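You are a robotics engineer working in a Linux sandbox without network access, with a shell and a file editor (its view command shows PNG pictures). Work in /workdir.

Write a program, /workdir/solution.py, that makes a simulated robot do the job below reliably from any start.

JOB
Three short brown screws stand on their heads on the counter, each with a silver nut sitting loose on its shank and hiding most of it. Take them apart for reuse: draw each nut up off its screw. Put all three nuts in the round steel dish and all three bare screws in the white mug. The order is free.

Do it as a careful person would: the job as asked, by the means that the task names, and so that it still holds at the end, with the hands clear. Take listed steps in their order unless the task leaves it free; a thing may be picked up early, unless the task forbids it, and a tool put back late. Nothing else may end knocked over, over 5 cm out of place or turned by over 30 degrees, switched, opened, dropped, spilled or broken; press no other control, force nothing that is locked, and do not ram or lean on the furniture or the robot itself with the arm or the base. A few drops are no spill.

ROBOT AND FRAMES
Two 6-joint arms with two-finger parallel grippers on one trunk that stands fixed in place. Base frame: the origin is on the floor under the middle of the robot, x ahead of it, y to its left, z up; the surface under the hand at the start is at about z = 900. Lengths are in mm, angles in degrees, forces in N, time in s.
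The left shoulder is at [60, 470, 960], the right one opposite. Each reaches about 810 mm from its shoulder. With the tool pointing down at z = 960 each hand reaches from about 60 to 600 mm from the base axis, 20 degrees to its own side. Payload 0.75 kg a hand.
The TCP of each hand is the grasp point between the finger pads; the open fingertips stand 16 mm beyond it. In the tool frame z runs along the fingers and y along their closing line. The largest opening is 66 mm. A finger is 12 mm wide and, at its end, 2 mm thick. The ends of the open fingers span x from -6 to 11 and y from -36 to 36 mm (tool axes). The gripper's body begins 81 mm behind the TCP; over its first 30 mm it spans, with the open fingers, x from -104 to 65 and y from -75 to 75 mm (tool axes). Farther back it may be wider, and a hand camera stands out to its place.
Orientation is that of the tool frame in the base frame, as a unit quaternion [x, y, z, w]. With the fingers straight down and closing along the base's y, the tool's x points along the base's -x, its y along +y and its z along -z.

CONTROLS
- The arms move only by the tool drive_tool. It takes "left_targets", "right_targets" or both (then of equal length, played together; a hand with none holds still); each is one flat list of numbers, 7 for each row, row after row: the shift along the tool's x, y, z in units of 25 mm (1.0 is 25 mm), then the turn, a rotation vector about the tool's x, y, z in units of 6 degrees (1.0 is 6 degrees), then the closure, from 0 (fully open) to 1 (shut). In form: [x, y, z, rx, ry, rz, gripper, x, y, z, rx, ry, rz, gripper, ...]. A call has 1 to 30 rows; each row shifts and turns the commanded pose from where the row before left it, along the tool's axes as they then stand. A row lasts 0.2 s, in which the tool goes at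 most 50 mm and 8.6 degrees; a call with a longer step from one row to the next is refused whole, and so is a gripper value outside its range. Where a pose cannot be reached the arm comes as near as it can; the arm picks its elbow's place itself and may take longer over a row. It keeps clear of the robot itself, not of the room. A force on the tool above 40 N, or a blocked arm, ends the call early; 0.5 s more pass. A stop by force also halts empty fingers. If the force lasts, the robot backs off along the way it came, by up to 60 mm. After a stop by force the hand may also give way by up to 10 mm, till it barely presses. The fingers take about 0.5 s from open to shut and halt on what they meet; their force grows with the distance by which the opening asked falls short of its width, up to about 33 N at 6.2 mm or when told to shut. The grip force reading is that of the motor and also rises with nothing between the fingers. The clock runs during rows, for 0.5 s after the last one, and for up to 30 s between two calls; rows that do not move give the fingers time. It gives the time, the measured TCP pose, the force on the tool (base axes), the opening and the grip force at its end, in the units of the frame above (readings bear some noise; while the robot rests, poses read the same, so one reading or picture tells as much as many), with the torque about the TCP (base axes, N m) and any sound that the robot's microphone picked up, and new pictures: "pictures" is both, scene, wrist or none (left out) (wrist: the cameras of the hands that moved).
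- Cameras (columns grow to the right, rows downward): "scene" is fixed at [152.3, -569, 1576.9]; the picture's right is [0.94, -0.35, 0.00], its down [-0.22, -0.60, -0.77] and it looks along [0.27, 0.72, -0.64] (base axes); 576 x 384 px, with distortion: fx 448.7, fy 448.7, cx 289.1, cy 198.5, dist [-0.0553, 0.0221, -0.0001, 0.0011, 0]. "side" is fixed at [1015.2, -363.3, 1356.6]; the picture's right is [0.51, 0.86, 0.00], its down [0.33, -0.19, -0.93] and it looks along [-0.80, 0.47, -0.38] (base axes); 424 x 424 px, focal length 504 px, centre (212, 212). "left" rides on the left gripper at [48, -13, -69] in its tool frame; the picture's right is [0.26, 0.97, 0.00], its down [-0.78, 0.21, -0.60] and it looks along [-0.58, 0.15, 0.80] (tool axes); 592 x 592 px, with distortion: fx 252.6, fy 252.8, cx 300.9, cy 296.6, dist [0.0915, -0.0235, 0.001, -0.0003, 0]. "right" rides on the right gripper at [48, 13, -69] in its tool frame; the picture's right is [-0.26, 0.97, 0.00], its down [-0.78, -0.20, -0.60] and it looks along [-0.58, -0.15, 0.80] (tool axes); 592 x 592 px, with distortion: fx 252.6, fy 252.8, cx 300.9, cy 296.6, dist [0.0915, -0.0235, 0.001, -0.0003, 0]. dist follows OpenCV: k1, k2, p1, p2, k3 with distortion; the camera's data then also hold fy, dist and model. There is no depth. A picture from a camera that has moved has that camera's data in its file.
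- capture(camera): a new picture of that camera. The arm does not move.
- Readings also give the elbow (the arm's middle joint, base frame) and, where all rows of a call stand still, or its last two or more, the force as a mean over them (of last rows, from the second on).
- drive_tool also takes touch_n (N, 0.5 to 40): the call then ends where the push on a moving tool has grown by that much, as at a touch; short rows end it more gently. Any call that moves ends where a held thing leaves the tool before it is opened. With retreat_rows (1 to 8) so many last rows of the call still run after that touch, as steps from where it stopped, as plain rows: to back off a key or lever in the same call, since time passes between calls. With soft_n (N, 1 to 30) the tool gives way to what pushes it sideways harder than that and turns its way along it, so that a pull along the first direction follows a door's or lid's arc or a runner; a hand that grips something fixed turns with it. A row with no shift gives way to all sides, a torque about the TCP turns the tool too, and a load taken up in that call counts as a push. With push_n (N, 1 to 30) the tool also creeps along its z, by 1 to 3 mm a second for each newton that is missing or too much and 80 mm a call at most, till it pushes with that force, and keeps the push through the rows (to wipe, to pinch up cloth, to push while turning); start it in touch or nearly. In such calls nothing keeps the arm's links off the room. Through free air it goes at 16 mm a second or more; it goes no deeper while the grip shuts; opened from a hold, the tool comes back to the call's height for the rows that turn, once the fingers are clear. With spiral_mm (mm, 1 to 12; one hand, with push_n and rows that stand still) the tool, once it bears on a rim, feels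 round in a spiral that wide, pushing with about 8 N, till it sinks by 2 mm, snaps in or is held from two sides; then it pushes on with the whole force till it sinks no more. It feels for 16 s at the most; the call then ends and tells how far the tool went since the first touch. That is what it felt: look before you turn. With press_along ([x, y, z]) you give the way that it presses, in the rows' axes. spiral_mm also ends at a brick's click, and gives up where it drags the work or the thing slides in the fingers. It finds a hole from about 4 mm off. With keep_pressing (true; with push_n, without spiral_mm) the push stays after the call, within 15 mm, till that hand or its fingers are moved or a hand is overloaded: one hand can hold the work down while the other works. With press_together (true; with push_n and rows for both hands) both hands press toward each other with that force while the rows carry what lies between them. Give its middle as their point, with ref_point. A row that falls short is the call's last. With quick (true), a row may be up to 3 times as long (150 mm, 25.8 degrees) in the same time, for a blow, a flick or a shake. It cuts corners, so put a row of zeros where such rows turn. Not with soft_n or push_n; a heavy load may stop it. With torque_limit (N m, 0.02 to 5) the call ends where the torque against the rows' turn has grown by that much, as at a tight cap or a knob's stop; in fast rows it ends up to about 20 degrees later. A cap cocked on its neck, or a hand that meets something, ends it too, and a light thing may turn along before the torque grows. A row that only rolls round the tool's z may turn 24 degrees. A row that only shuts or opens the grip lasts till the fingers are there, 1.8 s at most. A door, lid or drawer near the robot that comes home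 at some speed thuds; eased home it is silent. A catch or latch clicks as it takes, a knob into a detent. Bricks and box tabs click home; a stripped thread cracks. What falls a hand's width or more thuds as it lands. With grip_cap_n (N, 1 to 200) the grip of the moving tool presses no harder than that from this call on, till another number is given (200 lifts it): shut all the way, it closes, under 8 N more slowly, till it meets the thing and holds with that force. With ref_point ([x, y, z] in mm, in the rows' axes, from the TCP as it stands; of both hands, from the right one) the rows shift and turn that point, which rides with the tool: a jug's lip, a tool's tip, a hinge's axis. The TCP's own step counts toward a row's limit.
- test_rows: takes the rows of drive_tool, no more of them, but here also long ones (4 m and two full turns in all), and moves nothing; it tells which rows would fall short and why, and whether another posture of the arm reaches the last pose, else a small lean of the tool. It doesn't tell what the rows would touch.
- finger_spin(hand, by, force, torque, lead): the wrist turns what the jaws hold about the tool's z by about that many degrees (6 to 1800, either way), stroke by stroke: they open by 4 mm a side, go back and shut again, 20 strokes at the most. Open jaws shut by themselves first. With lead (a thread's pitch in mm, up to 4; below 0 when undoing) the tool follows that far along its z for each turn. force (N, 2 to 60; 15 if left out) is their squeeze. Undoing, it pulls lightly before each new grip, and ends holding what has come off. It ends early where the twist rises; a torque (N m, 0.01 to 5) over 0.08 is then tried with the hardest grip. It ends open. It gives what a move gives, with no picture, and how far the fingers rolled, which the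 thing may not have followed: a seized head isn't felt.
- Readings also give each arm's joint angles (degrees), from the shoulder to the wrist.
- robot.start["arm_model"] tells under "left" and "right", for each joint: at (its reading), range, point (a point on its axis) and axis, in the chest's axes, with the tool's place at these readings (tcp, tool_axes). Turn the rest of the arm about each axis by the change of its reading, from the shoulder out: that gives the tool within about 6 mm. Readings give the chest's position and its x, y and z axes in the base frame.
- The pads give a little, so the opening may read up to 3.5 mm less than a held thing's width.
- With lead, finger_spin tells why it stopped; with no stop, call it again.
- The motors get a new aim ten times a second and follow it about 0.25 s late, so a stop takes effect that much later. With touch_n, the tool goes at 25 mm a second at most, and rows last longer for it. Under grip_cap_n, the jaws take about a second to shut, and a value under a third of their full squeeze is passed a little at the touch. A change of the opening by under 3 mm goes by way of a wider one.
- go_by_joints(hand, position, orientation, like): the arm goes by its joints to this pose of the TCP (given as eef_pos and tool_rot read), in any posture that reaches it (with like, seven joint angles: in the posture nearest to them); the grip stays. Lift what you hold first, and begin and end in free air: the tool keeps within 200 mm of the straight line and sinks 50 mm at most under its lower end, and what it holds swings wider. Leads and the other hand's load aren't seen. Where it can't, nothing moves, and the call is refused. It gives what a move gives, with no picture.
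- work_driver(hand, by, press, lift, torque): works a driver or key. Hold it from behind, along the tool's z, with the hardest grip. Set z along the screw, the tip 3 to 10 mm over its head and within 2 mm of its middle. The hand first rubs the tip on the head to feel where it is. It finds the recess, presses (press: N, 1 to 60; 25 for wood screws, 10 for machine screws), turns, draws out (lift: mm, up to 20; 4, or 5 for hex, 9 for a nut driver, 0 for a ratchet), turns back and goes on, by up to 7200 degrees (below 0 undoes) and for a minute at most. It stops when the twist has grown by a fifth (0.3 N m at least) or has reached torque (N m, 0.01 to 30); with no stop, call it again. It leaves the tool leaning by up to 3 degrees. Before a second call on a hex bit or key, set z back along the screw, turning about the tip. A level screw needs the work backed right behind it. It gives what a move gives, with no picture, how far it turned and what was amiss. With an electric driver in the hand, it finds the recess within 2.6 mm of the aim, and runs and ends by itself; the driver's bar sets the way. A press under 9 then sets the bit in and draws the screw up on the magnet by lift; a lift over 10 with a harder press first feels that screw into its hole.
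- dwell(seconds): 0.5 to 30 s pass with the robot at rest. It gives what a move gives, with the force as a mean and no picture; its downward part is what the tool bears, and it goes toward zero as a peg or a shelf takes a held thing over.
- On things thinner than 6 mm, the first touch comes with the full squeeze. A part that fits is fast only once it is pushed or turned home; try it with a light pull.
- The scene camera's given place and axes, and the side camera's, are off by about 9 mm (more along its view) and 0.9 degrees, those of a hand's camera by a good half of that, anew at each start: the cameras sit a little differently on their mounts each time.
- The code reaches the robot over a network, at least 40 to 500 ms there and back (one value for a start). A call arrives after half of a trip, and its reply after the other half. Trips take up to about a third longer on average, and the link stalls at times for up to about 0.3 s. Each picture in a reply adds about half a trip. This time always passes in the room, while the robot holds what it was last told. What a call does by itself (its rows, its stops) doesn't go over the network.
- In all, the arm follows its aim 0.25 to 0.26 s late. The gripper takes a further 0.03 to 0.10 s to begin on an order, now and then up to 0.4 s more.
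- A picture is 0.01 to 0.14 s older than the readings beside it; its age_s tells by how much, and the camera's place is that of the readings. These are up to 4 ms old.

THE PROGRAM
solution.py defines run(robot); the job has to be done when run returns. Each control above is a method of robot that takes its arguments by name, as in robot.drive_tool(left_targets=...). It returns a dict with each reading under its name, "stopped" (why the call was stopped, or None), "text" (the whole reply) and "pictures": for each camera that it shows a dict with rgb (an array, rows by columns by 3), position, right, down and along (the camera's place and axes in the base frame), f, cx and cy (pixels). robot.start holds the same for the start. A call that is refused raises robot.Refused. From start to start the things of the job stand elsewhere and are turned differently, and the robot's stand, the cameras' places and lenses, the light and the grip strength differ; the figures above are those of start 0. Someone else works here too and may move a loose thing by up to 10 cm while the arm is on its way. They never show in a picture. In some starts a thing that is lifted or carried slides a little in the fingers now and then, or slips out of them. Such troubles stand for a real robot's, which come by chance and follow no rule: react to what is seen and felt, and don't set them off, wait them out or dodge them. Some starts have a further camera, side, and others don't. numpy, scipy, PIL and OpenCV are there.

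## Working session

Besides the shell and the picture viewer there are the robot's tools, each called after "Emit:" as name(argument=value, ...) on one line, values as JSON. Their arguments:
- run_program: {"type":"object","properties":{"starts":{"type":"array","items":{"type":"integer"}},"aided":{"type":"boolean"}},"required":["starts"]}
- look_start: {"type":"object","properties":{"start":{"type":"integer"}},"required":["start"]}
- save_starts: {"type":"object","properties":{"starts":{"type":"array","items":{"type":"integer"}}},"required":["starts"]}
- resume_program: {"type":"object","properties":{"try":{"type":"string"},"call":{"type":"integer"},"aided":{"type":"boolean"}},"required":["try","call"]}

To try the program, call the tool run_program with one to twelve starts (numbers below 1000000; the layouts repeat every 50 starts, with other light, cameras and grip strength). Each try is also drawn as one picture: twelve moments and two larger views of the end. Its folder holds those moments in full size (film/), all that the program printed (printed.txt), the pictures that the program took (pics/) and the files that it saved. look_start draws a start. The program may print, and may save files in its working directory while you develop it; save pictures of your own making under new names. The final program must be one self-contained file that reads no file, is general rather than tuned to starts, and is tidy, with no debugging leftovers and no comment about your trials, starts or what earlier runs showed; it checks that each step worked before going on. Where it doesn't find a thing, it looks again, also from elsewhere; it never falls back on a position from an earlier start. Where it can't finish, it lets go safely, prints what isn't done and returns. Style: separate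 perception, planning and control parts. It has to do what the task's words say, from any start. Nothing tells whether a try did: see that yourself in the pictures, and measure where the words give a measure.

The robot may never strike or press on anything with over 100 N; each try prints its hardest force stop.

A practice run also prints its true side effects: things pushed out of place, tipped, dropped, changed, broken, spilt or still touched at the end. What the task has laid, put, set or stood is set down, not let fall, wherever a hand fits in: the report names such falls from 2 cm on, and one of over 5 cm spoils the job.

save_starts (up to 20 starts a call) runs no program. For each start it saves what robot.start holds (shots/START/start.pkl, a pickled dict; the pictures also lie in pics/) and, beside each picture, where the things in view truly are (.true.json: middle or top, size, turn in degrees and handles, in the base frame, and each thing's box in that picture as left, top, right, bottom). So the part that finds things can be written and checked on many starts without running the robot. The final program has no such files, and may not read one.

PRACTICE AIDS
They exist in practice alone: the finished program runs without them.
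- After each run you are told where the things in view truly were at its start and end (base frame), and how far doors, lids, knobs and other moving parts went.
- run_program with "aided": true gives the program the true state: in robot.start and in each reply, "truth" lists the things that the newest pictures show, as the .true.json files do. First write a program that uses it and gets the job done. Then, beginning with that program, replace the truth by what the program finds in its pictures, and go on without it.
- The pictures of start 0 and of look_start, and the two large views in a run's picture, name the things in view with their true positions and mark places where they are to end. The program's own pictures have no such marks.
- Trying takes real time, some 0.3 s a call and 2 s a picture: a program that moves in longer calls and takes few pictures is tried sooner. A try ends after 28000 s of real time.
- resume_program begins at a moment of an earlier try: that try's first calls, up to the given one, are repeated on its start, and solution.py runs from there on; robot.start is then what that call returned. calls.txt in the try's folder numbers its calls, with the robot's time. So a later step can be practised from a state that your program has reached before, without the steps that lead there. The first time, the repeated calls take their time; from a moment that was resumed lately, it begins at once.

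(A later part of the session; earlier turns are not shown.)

```bash
cd /workdir && cat src/00_head.py src/40_plan.py src/50_arm.py
```

```text
"""Draws three nuts off their screws; the nuts go into the dish, the screws into the mug.

Lengths are in mm and angles in degrees, in the robot's base frame unless said otherwise.
"""
from contextlib import suppress
from copy import copy
from dataclasses import dataclass, field, replace
from functools import cache, cached_property, lru_cache, reduce

import cv2
import numpy as np
from numpy.linalg import norm
from scipy.optimize import least_squares
from scipy.spatial.transform import Rotation

UP = np.array([0.0, 0.0, 1.0])
COUNTER = 900.0
ZONE_X, ZONE_Y, CELL = (150, 740), (-480, 480), 2.0  # the part of the room that is mapped from above
WORKING_RANGE = 680.0  # from the base axis; what lies beyond is less likely to belong to the job
SHADOW_DEPTH = 0.5  # the logarithm of how much darker the counter is in the shade
GOOD_FIT, SURE_FIT = 0.48, 0.55  # scores of a model's edges against a picture

PINCH = np.array([3.5, 0.0, 17.5])  # the middle of the fingertips, in the tool frame
FULL_OPENING = 66.0
FINGER_LENGTH = 97.0
STRETCH_MARGIN, EASY_SLACK = 12.0, 12.0
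TRAVEL_HEIGHT = 115.0

NUT_WIDTH, NUT_HEIGHT, HOLE_RADIUS = 16.2, 8.0, 3.8
HEAD_RADIUS, HEAD_HEIGHT, BRIM_HEIGHT = 10.1, 6.0, 4.5
SHANK_WIDTH, SCREW_LENGTH, LYING_SLANT = 5.0, 22.0, 27.0
SCREW_PIECES = ((5.6, 0.3, 4.3), (HEAD_RADIUS, 4.3, 4.7), (SHANK_WIDTH / 2, 5.0, 21.0))  # radius, from and to height
MUG_RADIUS, MUG_BAND, MUG_BORE, MUG_HEIGHT, MUG_FLOOR = 43.0, 39.8, 38.0, 80.0, 4.0
HANDLE_WIDTH, HANDLE_DIRECTIONS = 13.0, np.arange(0, 360, 1.5)
DISH_RADIUS, DISH_BORE, DISH_FOOT, DISH_HEIGHT, DISH_FLOOR = 74.0, 62.3, 60.0, 42.0, 14.0
VESSELS = ("mug", "dish")
FLOORS = {"mug": (MUG_BORE, MUG_FLOOR), "dish": (DISH_BORE, DISH_FLOOR)}
VESSEL_FOR = {"nut": "dish", "screw": "mug"}
SETS = 3


@dataclass(frozen=True)
class Shape:
    """How a thing shows in a picture."""
    width: float  # of its main outline
    height: float  # of that outline over its foot
    period: float  # the turn after which it looks the same; 0 if it is round
    shaded_fit: float = GOOD_FIT  # the least score that it reaches in the shade of the hand
    good_fit: float = GOOD_FIT  # and in the open


SHAPES = {
    "stack": Shape(NUT_WIDTH, 12.0, 60),
    "nut": Shape(NUT_WIDTH, NUT_HEIGHT, 60, 0.38),
    "nut on edge": Shape(NUT_WIDTH, NUT_WIDTH / 2, 180, 0.34, 0.43),
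    "screw": Shape(2 * HEAD_RADIUS, BRIM_HEIGHT, 0),
    "lying screw": Shape(2 * HEAD_RADIUS, 8.0, 360, 0.42),
    "mug": Shape(2 * MUG_RADIUS, MUG_HEIGHT - 1.5, 0),
    "dish": Shape(2 * DISH_RADIUS, DISH_HEIGHT - 1.0, 0),
}


@dataclass(frozen=True)
class Hold:
    """How a part is taken."""
    takes: str
    height: float  # of the fingertips over the part's foot
    openings: tuple  # on the way down: the usual one, and one for where room is short
    widths: tuple  # the least and most that the opening reads with the part held
    yaw: float = 0.0  # of the hand from the part's own
    yaw_step: float = 15.0
    rolls: tuple = (0,)
    skews: tuple = (0,)  # turns away from the proper yaw that will do where room is short


HOLDS = {
    "stack": Hold("nut", 8.2, (32, 24), (13.5, 18.3), 30, 60),
    "nut": Hold("nut", 2.0, (32, 24), (13.5, 18.5), 30, 60, (0, -8, 8), (0, -20, 20)),
    "nut on edge": Hold("nut", 6.0, (28, 20), (6.0, 9.0), 90, 180, (0, -10, 10, -20, 20)),
    "screw": Hold("screw", 11.0, (26, 18), (2.8, 6.0), rolls=(0, -10, 10, -20, 20)),
    "lying screw": Hold("screw", 4.0, (36, 29), (9.0, 24.0), 0, 180, (0, -10, 10, -20, 20),
                        (0, -20, 20, -40, 40, -65, 65, 90)),
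}
SINGLE_KINDS = [kind for kind in HOLDS if kind != "stack"]


# ---------------------------------------------------------------- planning

@dataclass(slots=True)
class Pose:
    tip: np.ndarray
    rot: np.ndarray
    cost: float = 0.0
    anchor: np.ndarray = None  # the place of the vessel that the pose was planned for
    opening: float = None  # of the fingers on their way to a grasp

    def back(self, distance):
        return self.tip - distance * self.rot[:, 2]

    def back_to(self, height):
        """The point at a height over the counter from which the fingers come in along their own line."""
        return self.back((self.tip[2] - COUNTER - height) / self.rot[2, 2])

    @property
    def overhead(self):
        return Pose(self.back_to(TRAVEL_HEIGHT), self.rot)

    @property
    def tilt(self):
        return np.degrees(np.arctan2(norm(self.rot[:2, 2]), -self.rot[2, 2]))


@dataclass
class Load:
    """A part in the fingers."""
    kind: str
    width: float
    foot: np.ndarray  # in tool axes from the pinch point
    axes: np.ndarray  # the base's axes in tool axes, as they were when it was taken

    @cached_property
    def outline(self):
        radius = NUT_WIDTH / np.sqrt(3) if HOLDS[self.kind].takes == "nut" else HEAD_RADIUS + 0.5
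        return self.foot + np.vstack([circle(radius, 0, 10), circle(radius, NUT_HEIGHT, 10)]) @ self.axes.T

    @property
    def release_opening(self):
        return round(self.width) + 4

    @property
    def vessel(self):
        return VESSEL_FOR[HOLDS[self.kind].takes]

    def overhang(self, rot):
        """How far the part's lowest point is below the fingertips."""
        return -(self.outline @ rot[2]).min()


def usual_load(piece):
    return Load(piece, np.mean(HOLDS[piece].widths), HOLDS[piece].height * UP, attitude(0).T)


@cache
def hand_outline(opening):
    """Points on the fingers and on the gripper's body, in tool axes from the pinch point."""
    rail = lattice([-25, -10, 5, 20], np.linspace(-77, 77, 13), [-FINGER_LENGTH, -125])
    camera = lattice([34, 48, 62], np.linspace(-28, 28, 5), [-85, -105, -125])
    corners = lattice([41], [-52, 52], [-FINGER_LENGTH, -125])
    box = lattice(np.linspace(-108, -40, 5), np.linspace(-40, 40, 5), [-115])
    wrist = lattice([45], np.linspace(-40, 40, 5), np.arange(-140, -220, -15))
    groups = finger_outline(opening, 82), rail, camera, corners, box, wrist
    return np.vstack([group.reshape(-1, 3) for group in groups])


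def obstacles(scene, besides=None):
    """Everything that stands on the counter, as upright rings: x, y, radius, bottom, top and half thickness."""
    def ring(foot, radius, top, half_thickness, bottom=-np.inf):
        return *foot[:2], radius, foot[2] + bottom, foot[2] + top, half_thickness

    mug, dish = (scene.vessels[kind].place for kind in VESSELS)
    waist = (DISH_FLOOR + DISH_HEIGHT) / 2
    rings = [ring(mug, (MUG_RADIUS + MUG_BORE) / 2, MUG_HEIGHT, (MUG_RADIUS - MUG_BORE) / 2),
             ring(dish, DISH_RADIUS - 3, DISH_HEIGHT, 4, waist), ring(dish, DISH_BORE + 4, waist, 4, DISH_FLOOR),
             ring(dish, DISH_FOOT - 6, DISH_FLOOR / 2, 3)]
    rings += [ring(mug + radius * outward, 0, top, HANDLE_WIDTH / 2 + 1.5, bottom)
              for outward in heading(scene.handle_directions)
              for radius, bottom, top in ((48, 26, 74), (57, 29, 74), (65, 34, 68))]
    rings += [ring(dish + spot, 6, DISH_FLOOR + NUT_HEIGHT, 4) for spot in scene.stored["dish"]]
    for part in scene.parts:
        if part is not besides:
            room = apart(part.place, besides.place) - 9 if besides else np.inf  # a touching one may be nudged
            rings.append(ring(above(part.place, 0), 0, SCREW_LENGTH, np.clip(room, SHANK_WIDTH / 2, 12)))
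    return np.array(rings)


def clearance(points, rings):
    radius, bottom, top, half_thickness = rings[:, 2:].T
    sideways = apart(points[:, None], rings) - radius
    upward = points[:, 2:] - np.clip(points[:, 2:], bottom + half_thickness, top - half_thickness)
    return (np.hypot(sideways, upward) - half_thickness).min()


def best_pose(chain, poses, outline, rings, least, ample, lift=0.0):
    """The cheapest pose within reach that keeps `least` clear of everything; less than `ample` costs extra."""
    best = None
    for pose in sorted(poses, key=lambda pose: pose.cost):
        if best and pose.cost >= best.cost:
            break
        slacks = chain.slack(np.array([pose.tip, pose.tip + lift * UP, pose.back(25), pose.back(65)]), pose.rot)
        if slacks[:3].min() < 0:
            continue
        room = clearance(pose.tip + outline @ pose.rot.T, rings)
        pose.cost += 2 * max(ample - room, 0) + max(EASY_SLACK - slacks.min(), 0)
        if room >= least and (best is None or pose.cost < best.cost):
            best = pose
    return best


def attitudes(chain, place, turns, pitches, rolls=(0,)):
    """Attitudes turned from the arm's own bearing of a place, each with how awkward it is."""
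    aside, pitch, roll = lattice(turns, pitches, rolls).reshape(-1, 3).T
    awkwardness = 0.12 * abs(aside) + abs(pitch) + 1.5 * abs(roll)
    return zip(attitude(bearing(place - chain.shoulder) + aside, pitch, roll), awkwardness)


def plan_grasp(chain, part, rings, least=1.5):
    """The pose that takes a part, with room for the fingers to shut and with the camera's view of it free."""
    hold, choices, best = HOLDS[part.kind], [], None
    turns, skews = np.arange(-90, 91, 15.0), (0,)
    if part.yaw is not None and SHAPES[part.kind].period:
        turns = part.yaw + hold.yaw - bearing(part.place - chain.shoulder) + np.arange(0, 360, hold.yaw_step)
        skews = hold.skews
    for skew in skews:
        asides = [aside for aside in wrap(turns + skew) if abs(aside) < 115]
        choices += [(rot, cost + abs(skew))
                    for rot, cost in attitudes(chain, part.place, asides, range(-28, 49, 4), hold.rolls)]
    sight_line = np.linspace([14, 0, -4], [48, 0, -80], 12)
    for opening, extra in zip(hold.openings, (0, 20)):
        poses = [Pose(part.place + grasp_offset(hold, rot, opening), rot, cost + extra, opening=opening)
                 for rot, cost in choices if not best or cost + extra < best.cost]
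        outline = np.vstack([hand_outline(opening), *finger_outline(hold.widths[0]), sight_line])
        pose = best_pose(chain, poses, outline, rings, least, 15, lift=25 * (part.kind == "stack"))
        if pose and (not best or pose.cost < best.cost):
            best = pose
    return best


def refine_grasp(grasp, part):
    """The same grasp, brought to the part's newest place and turn."""
    hold, rot = HOLDS[part.kind], grasp.rot
    skew = wrap(part.yaw + hold.yaw - hand_yaw(rot), hold.yaw_step)
    if SHAPES[part.kind].period and (abs(skew) < 12 or len(hold.skews) == 1):
        rot = turn(np.clip(skew, -10, 10) * UP) @ rot
    return replace(grasp, tip=part.place + grasp_offset(hold, rot, grasp.opening), rot=rot)


def grasp_offset(hold, rot, opening):
    """The pinch point from a part's foot; a tilted hand goes a little past it, and higher so that no tip digs in."""
    return np.r_[3 * rot[:2, 2], hold.height + 3.5 * abs(rot[2, 0]) + 0.35 * opening * abs(rot[2, 1])]


def plan_into_dish(chain, load, dish, rings):
    """The pose that sets a part on the dish's floor, or holds it as close over the floor as the arm reaches."""
    spots = np.vstack([circle(0, 0, 1), circle(18, 0, 6), circle(30, 0, 12), circle(41, 0, 16)])
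    outline = np.vstack([hand_outline(load.release_opening + 3), load.outline])
    for gap in (2, 14, 26, 38):
        poses = [Pose(dish + spot + (DISH_FLOOR + load.overhang(rot) + gap) * UP, rot, cost + 4 * (gap - 2), dish)
                 for rot, cost in attitudes(chain, dish, (0, -25, 25, -50, 50), range(0, 71, 5)) for spot in spots]
        pose = best_pose(chain, poses, outline, rings, 6, 14)
        if pose:
            return pose
    return None


def plan_into_mug(chain, load, mug, rings, stored):
    """The pose that brings the part as near to a free spot on the mug's floor as the fingers' width allows."""
    poses = []
    shifts, depths = lattice(np.arange(-12, 19, 3.0), np.arange(-6, 50, 2.0)).reshape(-1, 2, 1).transpose(1, 0, 2)
    for rot, cost in attitudes(chain, mug, (0, -30, 30), range(-15, 71, 5), (0, -7, 7, -14, 14)):
        tips = mug + MUG_HEIGHT * UP - shifts * unit(rot[:, 0] * [1, 1, 0]) + depths * rot[:, 2]
        feet = tips + rot @ load.foot - mug
        crowding = np.maximum(12 - norm(feet[:, :2], axis=1), 0)  # the middle would leave no room for the others
        crowding += sum(np.maximum(20 - apart(feet, spot), 0) for spot in stored)
        costs = 0.05 * cost + 0.6 * crowding + 2 * np.maximum(feet[:, 2] - MUG_FLOOR - 15, 0)
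        poses += [Pose(tips[i], rot, costs[i], mug) for i in np.flatnonzero(chain.slack(tips, rot) > 0)]
    return best_pose(chain, poses, np.vstack([hand_outline(load.release_opening), load.outline]), rings, 3.5, 6)


def plan_storing(chain, load, scene):
    """The pose that sets a part down in its vessel; None if this arm can't."""
    place, rings = scene.vessels[load.vessel].place, obstacles(scene)
    if load.vessel == "dish":
        return plan_into_dish(chain, load, place, rings)
    return plan_into_mug(chain, load, place, rings, scene.stored["mug"])


def plan_setting_down(chain, load, spot, rings):
    poses = [Pose(spot + (load.overhang(rot) + 1.5) * UP, rot, cost)
             for rot, cost in attitudes(chain, spot, (0, -15, 15, -30, 30, -50, 50), range(0, 46, 5))]
    return best_pose(chain, poses, np.vstack([hand_outline(load.release_opening + 6), load.outline]), rings, 6, 15)


def plan_relay(giver, taker, load, scene):
    """Where one arm can set a part down on the counter for another to take it; None if there's no such place."""
    rings, best = obstacles(scene), None
    spots = lattice(np.arange(scene.edge + 24, 620, 12), np.arange(-216, 217, 12.0), [COUNTER]).reshape(-1, 3)
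    for kind, track in scene.vessels.items():
        spots = spots[apart(spots, track.place) > SHAPES[kind].width / 2 + 25]
    tilts = [np.maximum(apart(spots, chain.shoulder) - 565, 0) / 4 for chain in (giver, taker)]
    risks = np.maximum(scene.edge + 80 - spots[:, 0], 0) / 2
    for bound, risk, spot in sorted(zip(tilts[0] / 2 + tilts[1] + risks, risks, spots), key=lambda entry: entry[0]):
        if bound > (best.cost - 5 if best else 90):
            break
        give = plan_setting_down(giver, load, spot, rings)
        take = give and plan_grasp(taker, set_down_part(load, give), rings, least=6)
        if take and (best is None or give.cost / 2 + take.cost + risk < best.cost):
            best = Pose(give.tip, give.rot, give.cost / 2 + take.cost + risk)
    return best


def set_down_part(load, pose):
    """The part as it will stand after it is let go in a pose."""
    return Part(load.kind, above(pose.tip + pose.rot @ load.foot, 0), hand_yaw(pose.rot) - HOLDS[load.kind].yaw, True)


def plan_route(chain, start, goal, scene, load):
    """Waypoints that keep a carried part from passing over the wrong vessel or near the counter's edge."""
    shunned = next(kind for kind in VESSELS if kind != load.vessel)
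    centre, radius = scene.vessels[shunned].place, SHAPES[shunned].width / 2 + 35
    height = max(start[2], goal[2])
    vias = lattice(np.arange(scene.edge + 40, 640, 15), np.arange(-330, 331, 15.0), [height]).reshape(-1, 3)
    vias = np.vstack([(start + goal) / 2, vias[apart(vias, chain.shoulder) < 640]])
    paths = np.concatenate([np.linspace(start, vias, 20), np.linspace(vias, goal, 20)])
    length = apart(vias, start) + apart(vias, goal)
    costs = length * (1 + np.maximum(radius - apart(paths, centre), 0).mean(0) / 2)
    return [goal] if costs[0] < costs.min() + 20 else [vias[costs.argmin()], goal]


def viewpoint(arm, place, distance, rings=None):
    """A pose that has a place in the middle of the hand camera's free field, seen past obstacles if these are given."""
    poses = []
    for rot, cost in attitudes(arm.chain, place, (0,), range(-28, 50, 4), range(-30, 31, 10)):
        tip = place - rot @ (arm.mount[0] + distance * unit(np.array([-0.14, 0, 1])))
        tip[2] = max(tip[2], COUNTER + TRAVEL_HEIGHT + FULL_OPENING / 2 * abs(rot[2, 1]))
        cost += 100 * max(EASY_SLACK - arm.chain.slack(tip, rot), 0)
        if rings is not None:
            cost += 5 * max(20 - clearance(np.linspace(place, tip + rot @ arm.mount[0], 60), rings), 0)
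        poses.append(Pose(tip, rot, cost))
    return min(poses, key=lambda pose: pose.cost)


def hiding_places(scene):
    """Places round the vessels' feet and on both sides of the handle, which a look over the counter may miss."""
    mug, dish = (scene.vessels[kind].place for kind in VESSELS)
    round_mug = heading(HANDLE_DIRECTIONS[scene.handle.argmax()] + np.linspace(12, 348, 7))
    places = np.vstack([mug + (MUG_RADIUS + 18) * round_mug, dish + circle(DISH_RADIUS + 4, 0, 8)])
    return [above(place, 0) for place in places if place[0] > scene.edge and not scene.vessel_at(place)]


def survey_poses(side, round_number):
    """High poses that cover one half of the counter; the rounds look from different places in turn."""
    rounds = (((330, 330, 0, 5), (420, 300, 0, 27), (430, 120, 0, 27), (310, 110, 0, 0), (370, 10, -15, 12)),
              ((250, 260, 0, -5), (470, 230, -10, 25), (410, 50, -35, 25), (290, 20, -45, 10)))
    return [Pose(np.array([x, side * y, COUNTER + 230 - 50 * (round_number % 2)]), attitude(side * yaw, pitch))
            for x, y, yaw, pitch in rounds[round_number % 2]]


def parking_pose(side):
    return Pose(np.array([320, side * 380, COUNTER + 245]), attitude(0, 8))


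# ----------------------------------------------------------------- control

class Setback(Exception):
    """A step didn't work out."""


class Arm:
    """One arm with its gripper and camera.

    A joint sticks until its command leads it by a dead band, so every move adds that lead on the
    side to which the joint is to turn. `offsets` are the estimated errors of the joint readings.
    """

    def __init__(self, robot, side):
        self.robot, self.side = robot, side
        self.chain = Chain(robot.start, side)
        self.sign = np.sign(self.chain.shoulder[1])
        self.offsets = np.zeros(6)
        self.band = np.array([0.15, 0.8, 0.4, 0.15, 0.15, 0.12])
        self.lead = np.zeros(6)
        self.closure = 0.0
        self.load = None
        self.take_reading(robot.start)
        view = View(robot.start["pictures"][side])
        self.stated_mount = (view.origin - self.tip) @ self.rot, self.rot.T @ view.axes
        self.mount = self.stated_mount

    def take_reading(self, reply):
        rot = Rotation.from_quat(reply[self.side + "_tool_rot"]).as_matrix()
        tip = np.array(reply[self.side + "_eef_pos"]) + rot @ PINCH
        self.joints = self.chain.solve(tip, rot, np.array(reply[self.side + "_joint angles"])[self.chain.live])
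        self.opening = reply[self.side + "_opening"]
        self.reply = reply

    @property
    def pose(self):
        return Pose(*self.chain.pose(self.joints + self.offsets))

    @property
    def tip(self):
        return self.pose.tip

    @property
    def rot(self):
        return self.pose.rot

    @property
    def holding(self):
        return self.load is not None and self.opening > 2

    def look(self):
        view = View(self.robot.capture(camera=self.side)["pictures"][self.side])
        read_tip = self.chain.pose(self.joints)[0]
        view.joints = self.chain.solve(read_tip, view.axes @ self.stated_mount[1].T, self.joints)
        view.arm, view.opening = self, self.opening
        self.place_view(view)
        tip, rot = self.chain.pose(view.joints + self.offsets)
        for outline in [*finger_outline(self.opening)] + ([self.load.outline] if self.load else []):
            view = view.without(tip + outline @ rot.T)
        return view

    def place_view(self, view):
        tip, rot = self.chain.pose(view.joints + self.offsets)
        view.origin, view.axes = tip + rot @ self.mount[0], rot @ self.mount[1]
        view.offsets = self.offsets.copy()

    def drive(self, commands):
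        """Plays a list of joint commands, one to a row."""
        poses = [self.chain.pose(command) for command in [self.joints + self.lead] + commands + commands[-1:]]
        rows = [np.r_[((b - a) @ ra - ra.T @ rb @ PINCH + PINCH) / 25, turn_of(ra.T @ rb) / 6, self.closure]
                for (a, ra), (b, rb) in zip(poses, poses[1:])]
        try:
            self.take_reading(self.robot.drive_tool(**{self.side + "_targets": np.ravel(rows).tolist()}))
        except self.robot.Refused as refusal:
            raise Setback(f"a move was refused ({refusal})") from refusal
        if self.reply["stopped"]:
            self.lead = np.zeros(6)
        return not self.reply["stopped"]

    def grip(self, opening):
        """Works the fingers, with the leads taken off so that the joints don't creep meanwhile."""
        self.closure = 1 - opening / FULL_OPENING
        self.drive([self.joints])
        self.lead = np.zeros(6)

    def release(self, opening):
        self.load = None
        self.grip(opening)

    def move(self, tip, rot, step):
        """Goes along a straight line, `step` mm to a row; False if the move was stopped."""
        tip0, rot0 = self.tip, self.rot
        swing = turn_of(rot0.T @ rot)
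        length = norm(tip - tip0)
        count = int(max(1, np.ceil(length / step), np.ceil(norm(swing) / 6)))
        if count > 24:
            return self.move((tip + tip0) / 2, rot0 @ turn(swing / 2), step) and self.move(tip, rot, step)
        shares = np.arange(1, count + 1) / count
        if length / count > 10:
            shares = np.r_[0.3 / count, shares[:-1], 1 - 0.35 / count, 1 - 0.1 / count, 1]
        joints, lead, commands = self.joints, self.lead, []
        for share in shares:
            waypoint = tip0 + share * (tip - tip0), rot0 @ turn(share * swing)
            goal = self.chain.solve(*waypoint, joints + self.offsets) - self.offsets
            turning = abs(goal - joints) > 0.04
            lead = np.where(turning, self.band * np.sign(goal - joints), lead)
            if not commands:
                commands.append(joints + lead)
            joints = np.where(turning, goal, joints)
            commands.append(joints + lead)
        before, lead_before = self.joints, self.lead
        if not self.drive(commands):
            return False
        short = (joints - self.joints) * np.sign(lead)
        if length < 60 and norm(swing) < 10:
            self.band = np.clip(self.band + 0.2 * short * (lead * lead_before < 0), 0.05, 1.6)
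        moved = abs(self.joints - before) > 0.12
        stuck_lead = np.clip(commands[-1] - self.joints, -self.band, self.band)
        self.lead = np.where(moved, self.band * np.sign(lead), stuck_lead)
        return True

    def go(self, tip, rot=None, step=30.0):
        """Moves, leaning the hand if the reach asks for it; a blocked way or a lost load is a setback."""
        slack = EASY_SLACK if tip[2] > COUNTER + TRAVEL_HEIGHT - 1 else 0
        rot = self.chain.lean(tip, self.rot if rot is None else rot, slack)
        if self.chain.slack(tip, rot) < 0:
            raise Setback("a place is out of reach")
        for pace in (step, min(step, 10.0), min(step, 5.0)):
            arrived = self.move(tip, rot, pace)
            if self.load and not self.holding:
                raise Setback("it slipped out of the fingers")
            if arrived:
                return
        raise Setback("the arm was stopped on its way")

    def rise(self):
        """Draws the hand back along its fingers up to the height at which it travels."""
        if self.tip[2] < COUNTER + TRAVEL_HEIGHT - 10:
            self.go(self.pose.overhead.tip, step=20.0)

    def open_wide(self):
        """Opens the fingers out of the camera's way, once they are clear of everything."""
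        self.rise()
        if self.closure:
            self.grip(FULL_OPENING)
```

```bash
cd /workdir && cat src/10_geometry.py src/30_find.py
```

```text
# ---------------------------------------------------------------- geometry

def turn(rotvec):
    return Rotation.from_rotvec(rotvec, degrees=True).as_matrix()


def turn_of(matrix):
    return Rotation.from_matrix(matrix).as_rotvec(degrees=True)


def frame(x, y, z):
    """The rotation nearest to three rounded axes."""
    u, _, vt = np.linalg.svd(np.array([x, y, z], float).T)
    return u @ vt


def unit(v):
    return v / (norm(v, axis=-1, keepdims=True) + 1e-12)


def wrap(angle, period=360.0):
    return (angle + period / 2) % period - period / 2


def heading(angle):
    a = np.radians(angle)
    return np.stack([np.cos(a), np.sin(a), np.zeros_like(a)], -1)


def bearing(v):
    return np.degrees(np.arctan2(v[1], v[0]))


def above(place, height):
    """The point at a height over the counter, straight above or below a place."""
    return np.array([place[0], place[1], COUNTER + height])


def apart(a, b):
    return norm(np.asarray(a)[..., :2] - np.asarray(b)[..., :2], axis=-1)


def circle(radius, height, count):
    return radius * heading(np.linspace(0, 360, count, endpoint=False)) + height * UP


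def lattice(*axes):
    return np.stack(np.meshgrid(*axes, indexing="ij"), -1)


def attitude(yaw, pitch=0.0, roll=0.0):
    """Fingers down and closing across the yaw; pitch swings the tips ahead, roll to the left."""
    angles = np.stack(np.broadcast_arrays(yaw, roll, 180 - pitch), -1)
    return Rotation.from_euler("ZXY", angles, degrees=True).as_matrix()


def hand_yaw(rot):
    return bearing(rot[:, 1]) - 90


def finger_outline(opening, length=70.0):
    """Points round each finger's cross-sections, in tool axes from the pinch point."""
    return np.array([[(x, side * (opening / 2 + y), -d)
                      for d in np.arange(0, length, 4.0)
                      for x in np.linspace(-5 - 0.36 * d, 5 + 0.22 * d, 3)
                      for y in (0, 2 + 0.44 * d)] for side in (-1, 1)])


class Chain:
    """Kinematics of one arm, from its joint angles to the pinch point between the fingertips."""

    def __init__(self, start, side):
        model = start["arm_model"][side]
        chest = np.array(start["chest position"])
        self.live = [i for i, axis in enumerate(model["axis"]) if np.any(axis)]
        self.zero = np.array(model["at"])[self.live]
        self.limits = np.array(model["range"])[self.live]
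        self.points = np.array(model["point"])[self.live] + chest
        self.axes = unit(np.array(model["axis"])[self.live])
        self.tool = frame(*model["tool_axes"])
        self.tip = np.array(model["tcp"]) + chest + self.tool @ PINCH
        self.shoulder, elbow, wrist = self.points[[1, 2, 4]]
        self.hand_length = norm(self.tip - wrist)
        self.stretch = norm(elbow - self.shoulder) + norm(wrist - elbow) - STRETCH_MARGIN

    def frames(self, joints):
        """Pinch point, tool axes, and each joint's axis with a point on it."""
        rot, shift, axes, points = np.eye(3), np.zeros(3), [], []
        for axis, point, step in zip(self.axes, self.points, turn(self.axes * (joints - self.zero)[:, None])):
            axes.append(rot @ axis)
            points.append(rot @ point + shift)
            shift = shift + rot @ (point - step @ point)
            rot = rot @ step
        return rot @ self.tip + shift, rot @ self.tool, np.array(axes), np.array(points)

    def pose(self, joints):
        return self.frames(joints)[:2]

    def solve(self, tip, rot, joints):
        """The joint angles near the given ones that reach a pose."""
        joints = np.array(joints, float)
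        for _ in range(30):
            at, axes_now, axes, points = self.frames(joints)
            miss = np.r_[tip - at, 200 * np.radians(turn_of(rot @ axes_now.T))]
            if norm(miss) < 0.01:
                break
            jac = np.r_[np.cross(axes, at - points).T, 200 * axes.T]
            step = np.degrees(np.linalg.solve(jac.T @ jac + np.eye(6), jac.T @ miss))
            joints += step * min(1.0, 15 / abs(step).max())
        return joints

    def slack(self, tip, rot):
        """How much farther the wrist could go before the elbow comes close to straight."""
        return self.stretch - norm(tip - self.hand_length * rot[..., 2] - self.shoulder, axis=-1)

    def lean(self, tip, rot, slack):
        """The attitude, tilted about the fingertips towards the shoulder as far as the reach asks."""
        step = turn(2 * unit(np.cross(tip - self.shoulder, UP)))
        while self.slack(tip, rot) < slack and rot[2, 2] < -0.4:
            rot = step @ rot
        return rot


def kernel_polar(radius):
    reach = np.arange(-np.ceil(radius / CELL), np.ceil(radius / CELL) + 1) * CELL
    x, y = np.meshgrid(reach, reach, indexing="ij")
    return np.hypot(x, y), np.arctan2(y, x)


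def correlate(image, kernel):
    return cv2.filter2D(image.astype(np.float32), -1, kernel.astype(np.float32), borderType=cv2.BORDER_CONSTANT)


def rim_in_view(view, kind, place):
    """The share of a vessel's rim that is in view; none if the camera looks at it too obliquely."""
    shape = SHAPES[kind]
    steep = apart(place, view.origin) < 1.5 * (view.origin[2] - place[2] - shape.height)
    return steep * view.shows(view.project(place + circle(shape.width / 2, shape.height, 36))).mean()


def vessel_body(kind, place):
    radius = SHAPES[kind].width / 2 + 3.5
    foot = circle(DISH_FOOT if kind == "dish" else radius, 0, 24)
    return place + np.vstack([foot, circle(radius, SHAPES[kind].height, 24)])


def handle_edges(margin=0.0):
    """Points and tangents along both edges of the mug's handle, a loop that stands out along x."""
    arc = heading(np.arange(-120, 111, 10.0))[:, [0, 2, 1]]
    loop, across = [54, 0, 52] + arc * [16 + margin, 0, 18 + margin], [0, HANDLE_WIDTH / 2 + margin, 0]
    return np.vstack([loop + across, loop - across]), np.tile(np.cross(arc, [0, 1, 0]), (2, 1))


def handle_body(mug, direction):
    return mug + handle_edges(margin=3.0)[0] @ turn(direction * UP).T


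def likely_feet(view, kind):
    """Places at which the mug or the dish may stand, from circles of about its size in a picture."""
    shape = SHAPES[kind]
    grid, tones, shown = view.from_above(shape.height)
    along_x, along_y = np.gradient(blur(tones, 0.6), axis=(0, 1))
    doubled = ((along_x + 1j * along_y) ** 2).sum(2)  # twice the angle, so that an edge's sign doesn't count
    edges = shown * doubled / (abs(doubled) + 0.04 ** 2)
    circles = []
    for scale in np.arange(0.86, 1.15, 3.0 / shape.width):
        radii, angles = kernel_polar(scale * shape.width / 2 + 3)
        ring = np.maximum(1 - abs(radii - scale * (shape.width / 2 - 1)) / 3, 0)
        ring /= ring.sum()
        match = correlate(edges.real, ring * np.cos(2 * angles)) + correlate(edges.imag, ring * np.sin(2 * angles))
        middle = grid.reshape(-1, 3)[match.argmax()]
        circles.append((match.max(), middle, view.origin + (middle - view.origin) / scale - shape.height * UP))
    circles.sort(key=lambda found: -found[0])
    return [foot for i, (_, middle, foot) in enumerate(circles)
            if sum(apart(middle, other[1]) < 5 for other in circles[:i]) < 2][:5]


def band_contrast(view, place):
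    """How much darker and how much bluer than the enamel inside it the band on the mug's rim is."""
    band, enamel = (sample(view.image.tones, view.project(place + circle(radius, SHAPES["mug"].height, 72)))
                    for radius in ((MUG_RADIUS + MUG_BAND) / 2, MUG_BAND - 4))
    shown = view.shows(view.project(place + circle(MUG_BAND, SHAPES["mug"].height, 72)))
    return np.median((band - enamel)[shown], axis=0) * [-1, 1]


def find_vessels(view, known):
    """Sightings of the mug and of the dish, where enough of their rims is in view."""
    found = {}
    for kind in VESSELS:
        fits = [fit_model(view, kind, foot, 3) for foot in likely_feet(view, kind)]
        fits += [fit_model(view, kind, known[kind].place, 8)] if kind in known else []
        fits = [fit for fit in fits if fit.good and rim_in_view(view, kind, fit.place) > 0.5
                and abs(fit.place[2] - COUNTER) < 8 + 0.06 * norm(fit.place - view.origin)
                and (kind == "dish" or all(band_contrast(view, fit.place) > (0.15, -0.01)))]
        if fits:
            found[kind] = max(fits, key=lambda fit: fit.score)
        if kind in found or kind in known and rim_in_view(view, kind, known[kind].place) < 0.7:
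            view = view.without(vessel_body(kind, {**known, **found}[kind].place))
    return found


def confirm_vessel(view, kind, place):
    """A vessel's exact place near its known one; None if it has gone.

    A look from too low can't tell, and leaves the place as it is known.
    """
    if unit(view.origin - place - SHAPES[kind].height * UP)[2] < 0.35:
        return place
    sighting = fit_model(view, kind, place, 6)
    return sighting.place if sighting.good else None


def handle_evidence(view, mug):
    """For each direction round the mug, how much speaks for the handle there and how much of it would be in view."""
    turns = turn(HANDLE_DIRECTIONS[:, None] * UP).transpose(0, 2, 1)
    points, tangents = handle_edges()
    support, shown = edge_support(view.without(vessel_body("mug", mug)), mug + points @ turns, tangents @ turns, False)
    return ((support - 0.15) * shown).mean(1), shown.mean(1)


def edge_richness(view, places):
    """How full of sharp edges the picture is where a part would be that stood at each place."""
    pixels = view.project(places[..., None, :] + np.vstack([circle(radius, 6, 16) for radius in (3, 6, 9)]))
    return (np.minimum(norm(sample(view.image.slopes, pixels), axis=-1), 0.15) * view.shows(pixels)).mean(-1)


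def find_blobs(view, bodies):
    """Places where something of the size of a nut or screw stands out from a plain ground, with its contrast."""
    rest = reduce(View.without, bodies, view)
    grid, tones, shown = rest.from_above(6.0)
    ground = np.dstack([cv2.medianBlur(np.clip(40 * tones[..., i] + zero, 0, 255).astype(np.uint8), 21) / 40 - zero / 40
                        for i, zero in enumerate((0, 128))])
    odd = np.minimum(norm((tones - ground) * [1, 1.5], axis=2), 0.7)
    radii, angles = kernel_polar(30)

    def mean(image, mask, least):
        count = correlate(shown, mask)
        return np.where(count > least * mask.sum(), correlate(image * shown, mask) / np.maximum(count, 1), np.nan)

    sectors = [(radii > 21) & (radii < 30) & (abs(wrap(np.degrees(angles) - a)) < 25) for a in range(0, 360, 45)]
    odds, lights, blues = ([mean(image, sector, 0.3) for sector in sectors]
                           for image in (odd, tones[..., 0], tones[..., 1]))
    clutter = np.fmax.reduce([*odds, np.fmax.reduce(lights) - np.fmin.reduce(lights) - SHADOW_DEPTH,
                              np.fmax.reduce(blues) - np.fmin.reduce(blues) - 0.2])
    contrast = np.nan_to_num(mean(odd, radii < 9, 0.7) - clutter)
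    contrast[correlate(view.from_above(6.0)[2], radii < 24) < 0.93 * (radii < 24).sum()] = 0
    peaks = (contrast > 0.15) & (contrast == cv2.dilate(contrast, np.ones((15, 15))))
    blobs = [(place, value * min((edge_richness(rest, place) - 0.04) / 0.05, 1))  # shadows have no sharp edges
             for place, value in zip(grid[peaks] - 6.0 * UP, contrast[peaks])]
    return [blob for blob in blobs if blob[1] > 0]


def credence(view, place):
    """How much a blob counts: more when it is seen from near by, and within the working range."""
    return (300 / norm(place - view.origin)) ** 3 * (1 if norm(place[:2]) < WORKING_RANGE else 0.3)


def find_contents(view, vessel, place):
    """Sightings of the parts on a vessel's floor, sought where the picture is richest in edges."""
    (bore, floor), shape = FLOORS[vessel], SHAPES[vessel]
    spots = place + lattice(np.arange(-bore, bore, 3.0), np.arange(-bore, bore, 3.0), [floor]).reshape(-1, 3)
    at_rim = spots + (view.origin - spots) * (shape.height - floor) / (view.origin[2] - place[2] - floor)
    open_to_view = (apart(spots, place) < bore - 8) & (apart(at_rim, place) < shape.width / 2 - 10)
    richness = edge_richness(view, spots) * open_to_view
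    found = []
    for _ in range(2 * SETS):
        spot = spots[richness.argmax()]
        sighting = richness.any() and best_fit(view, SINGLE_KINDS, spot, 8)
        if sighting and all(apart(sighting.place, other.place) > 14 for other in found):
            found.append(sighting)
            spot = sighting.place
        richness[apart(spots, spot) < 13] = 0
    return found


def find_counter_edge(view):
    """The x at which the wood ends at the counter's metal front edge; None if that isn't in view."""
    grid, tones, shown = view.from_above(0.0)
    blue = cv2.blur(tones[..., 1], (3, 3))
    step = np.clip((blue[:-4] - blue[4:]) / 0.15 - 0.7, 0, 1) * (shown[:-4] & shown[4:])
    x, y = grid[2:-2, :, 0], grid[2:-2, :, 1] - view.origin[1]
    lines = np.arange(ZONE_X[0], 400, CELL)
    lengths = np.max([np.histogram(x + slope * y, lines, weights=step * CELL)[0]
                      for slope in np.linspace(-0.1, 0.1, 21)], axis=0)
    return lines[lengths.argmax()] if lengths.max() > 60 else None
```

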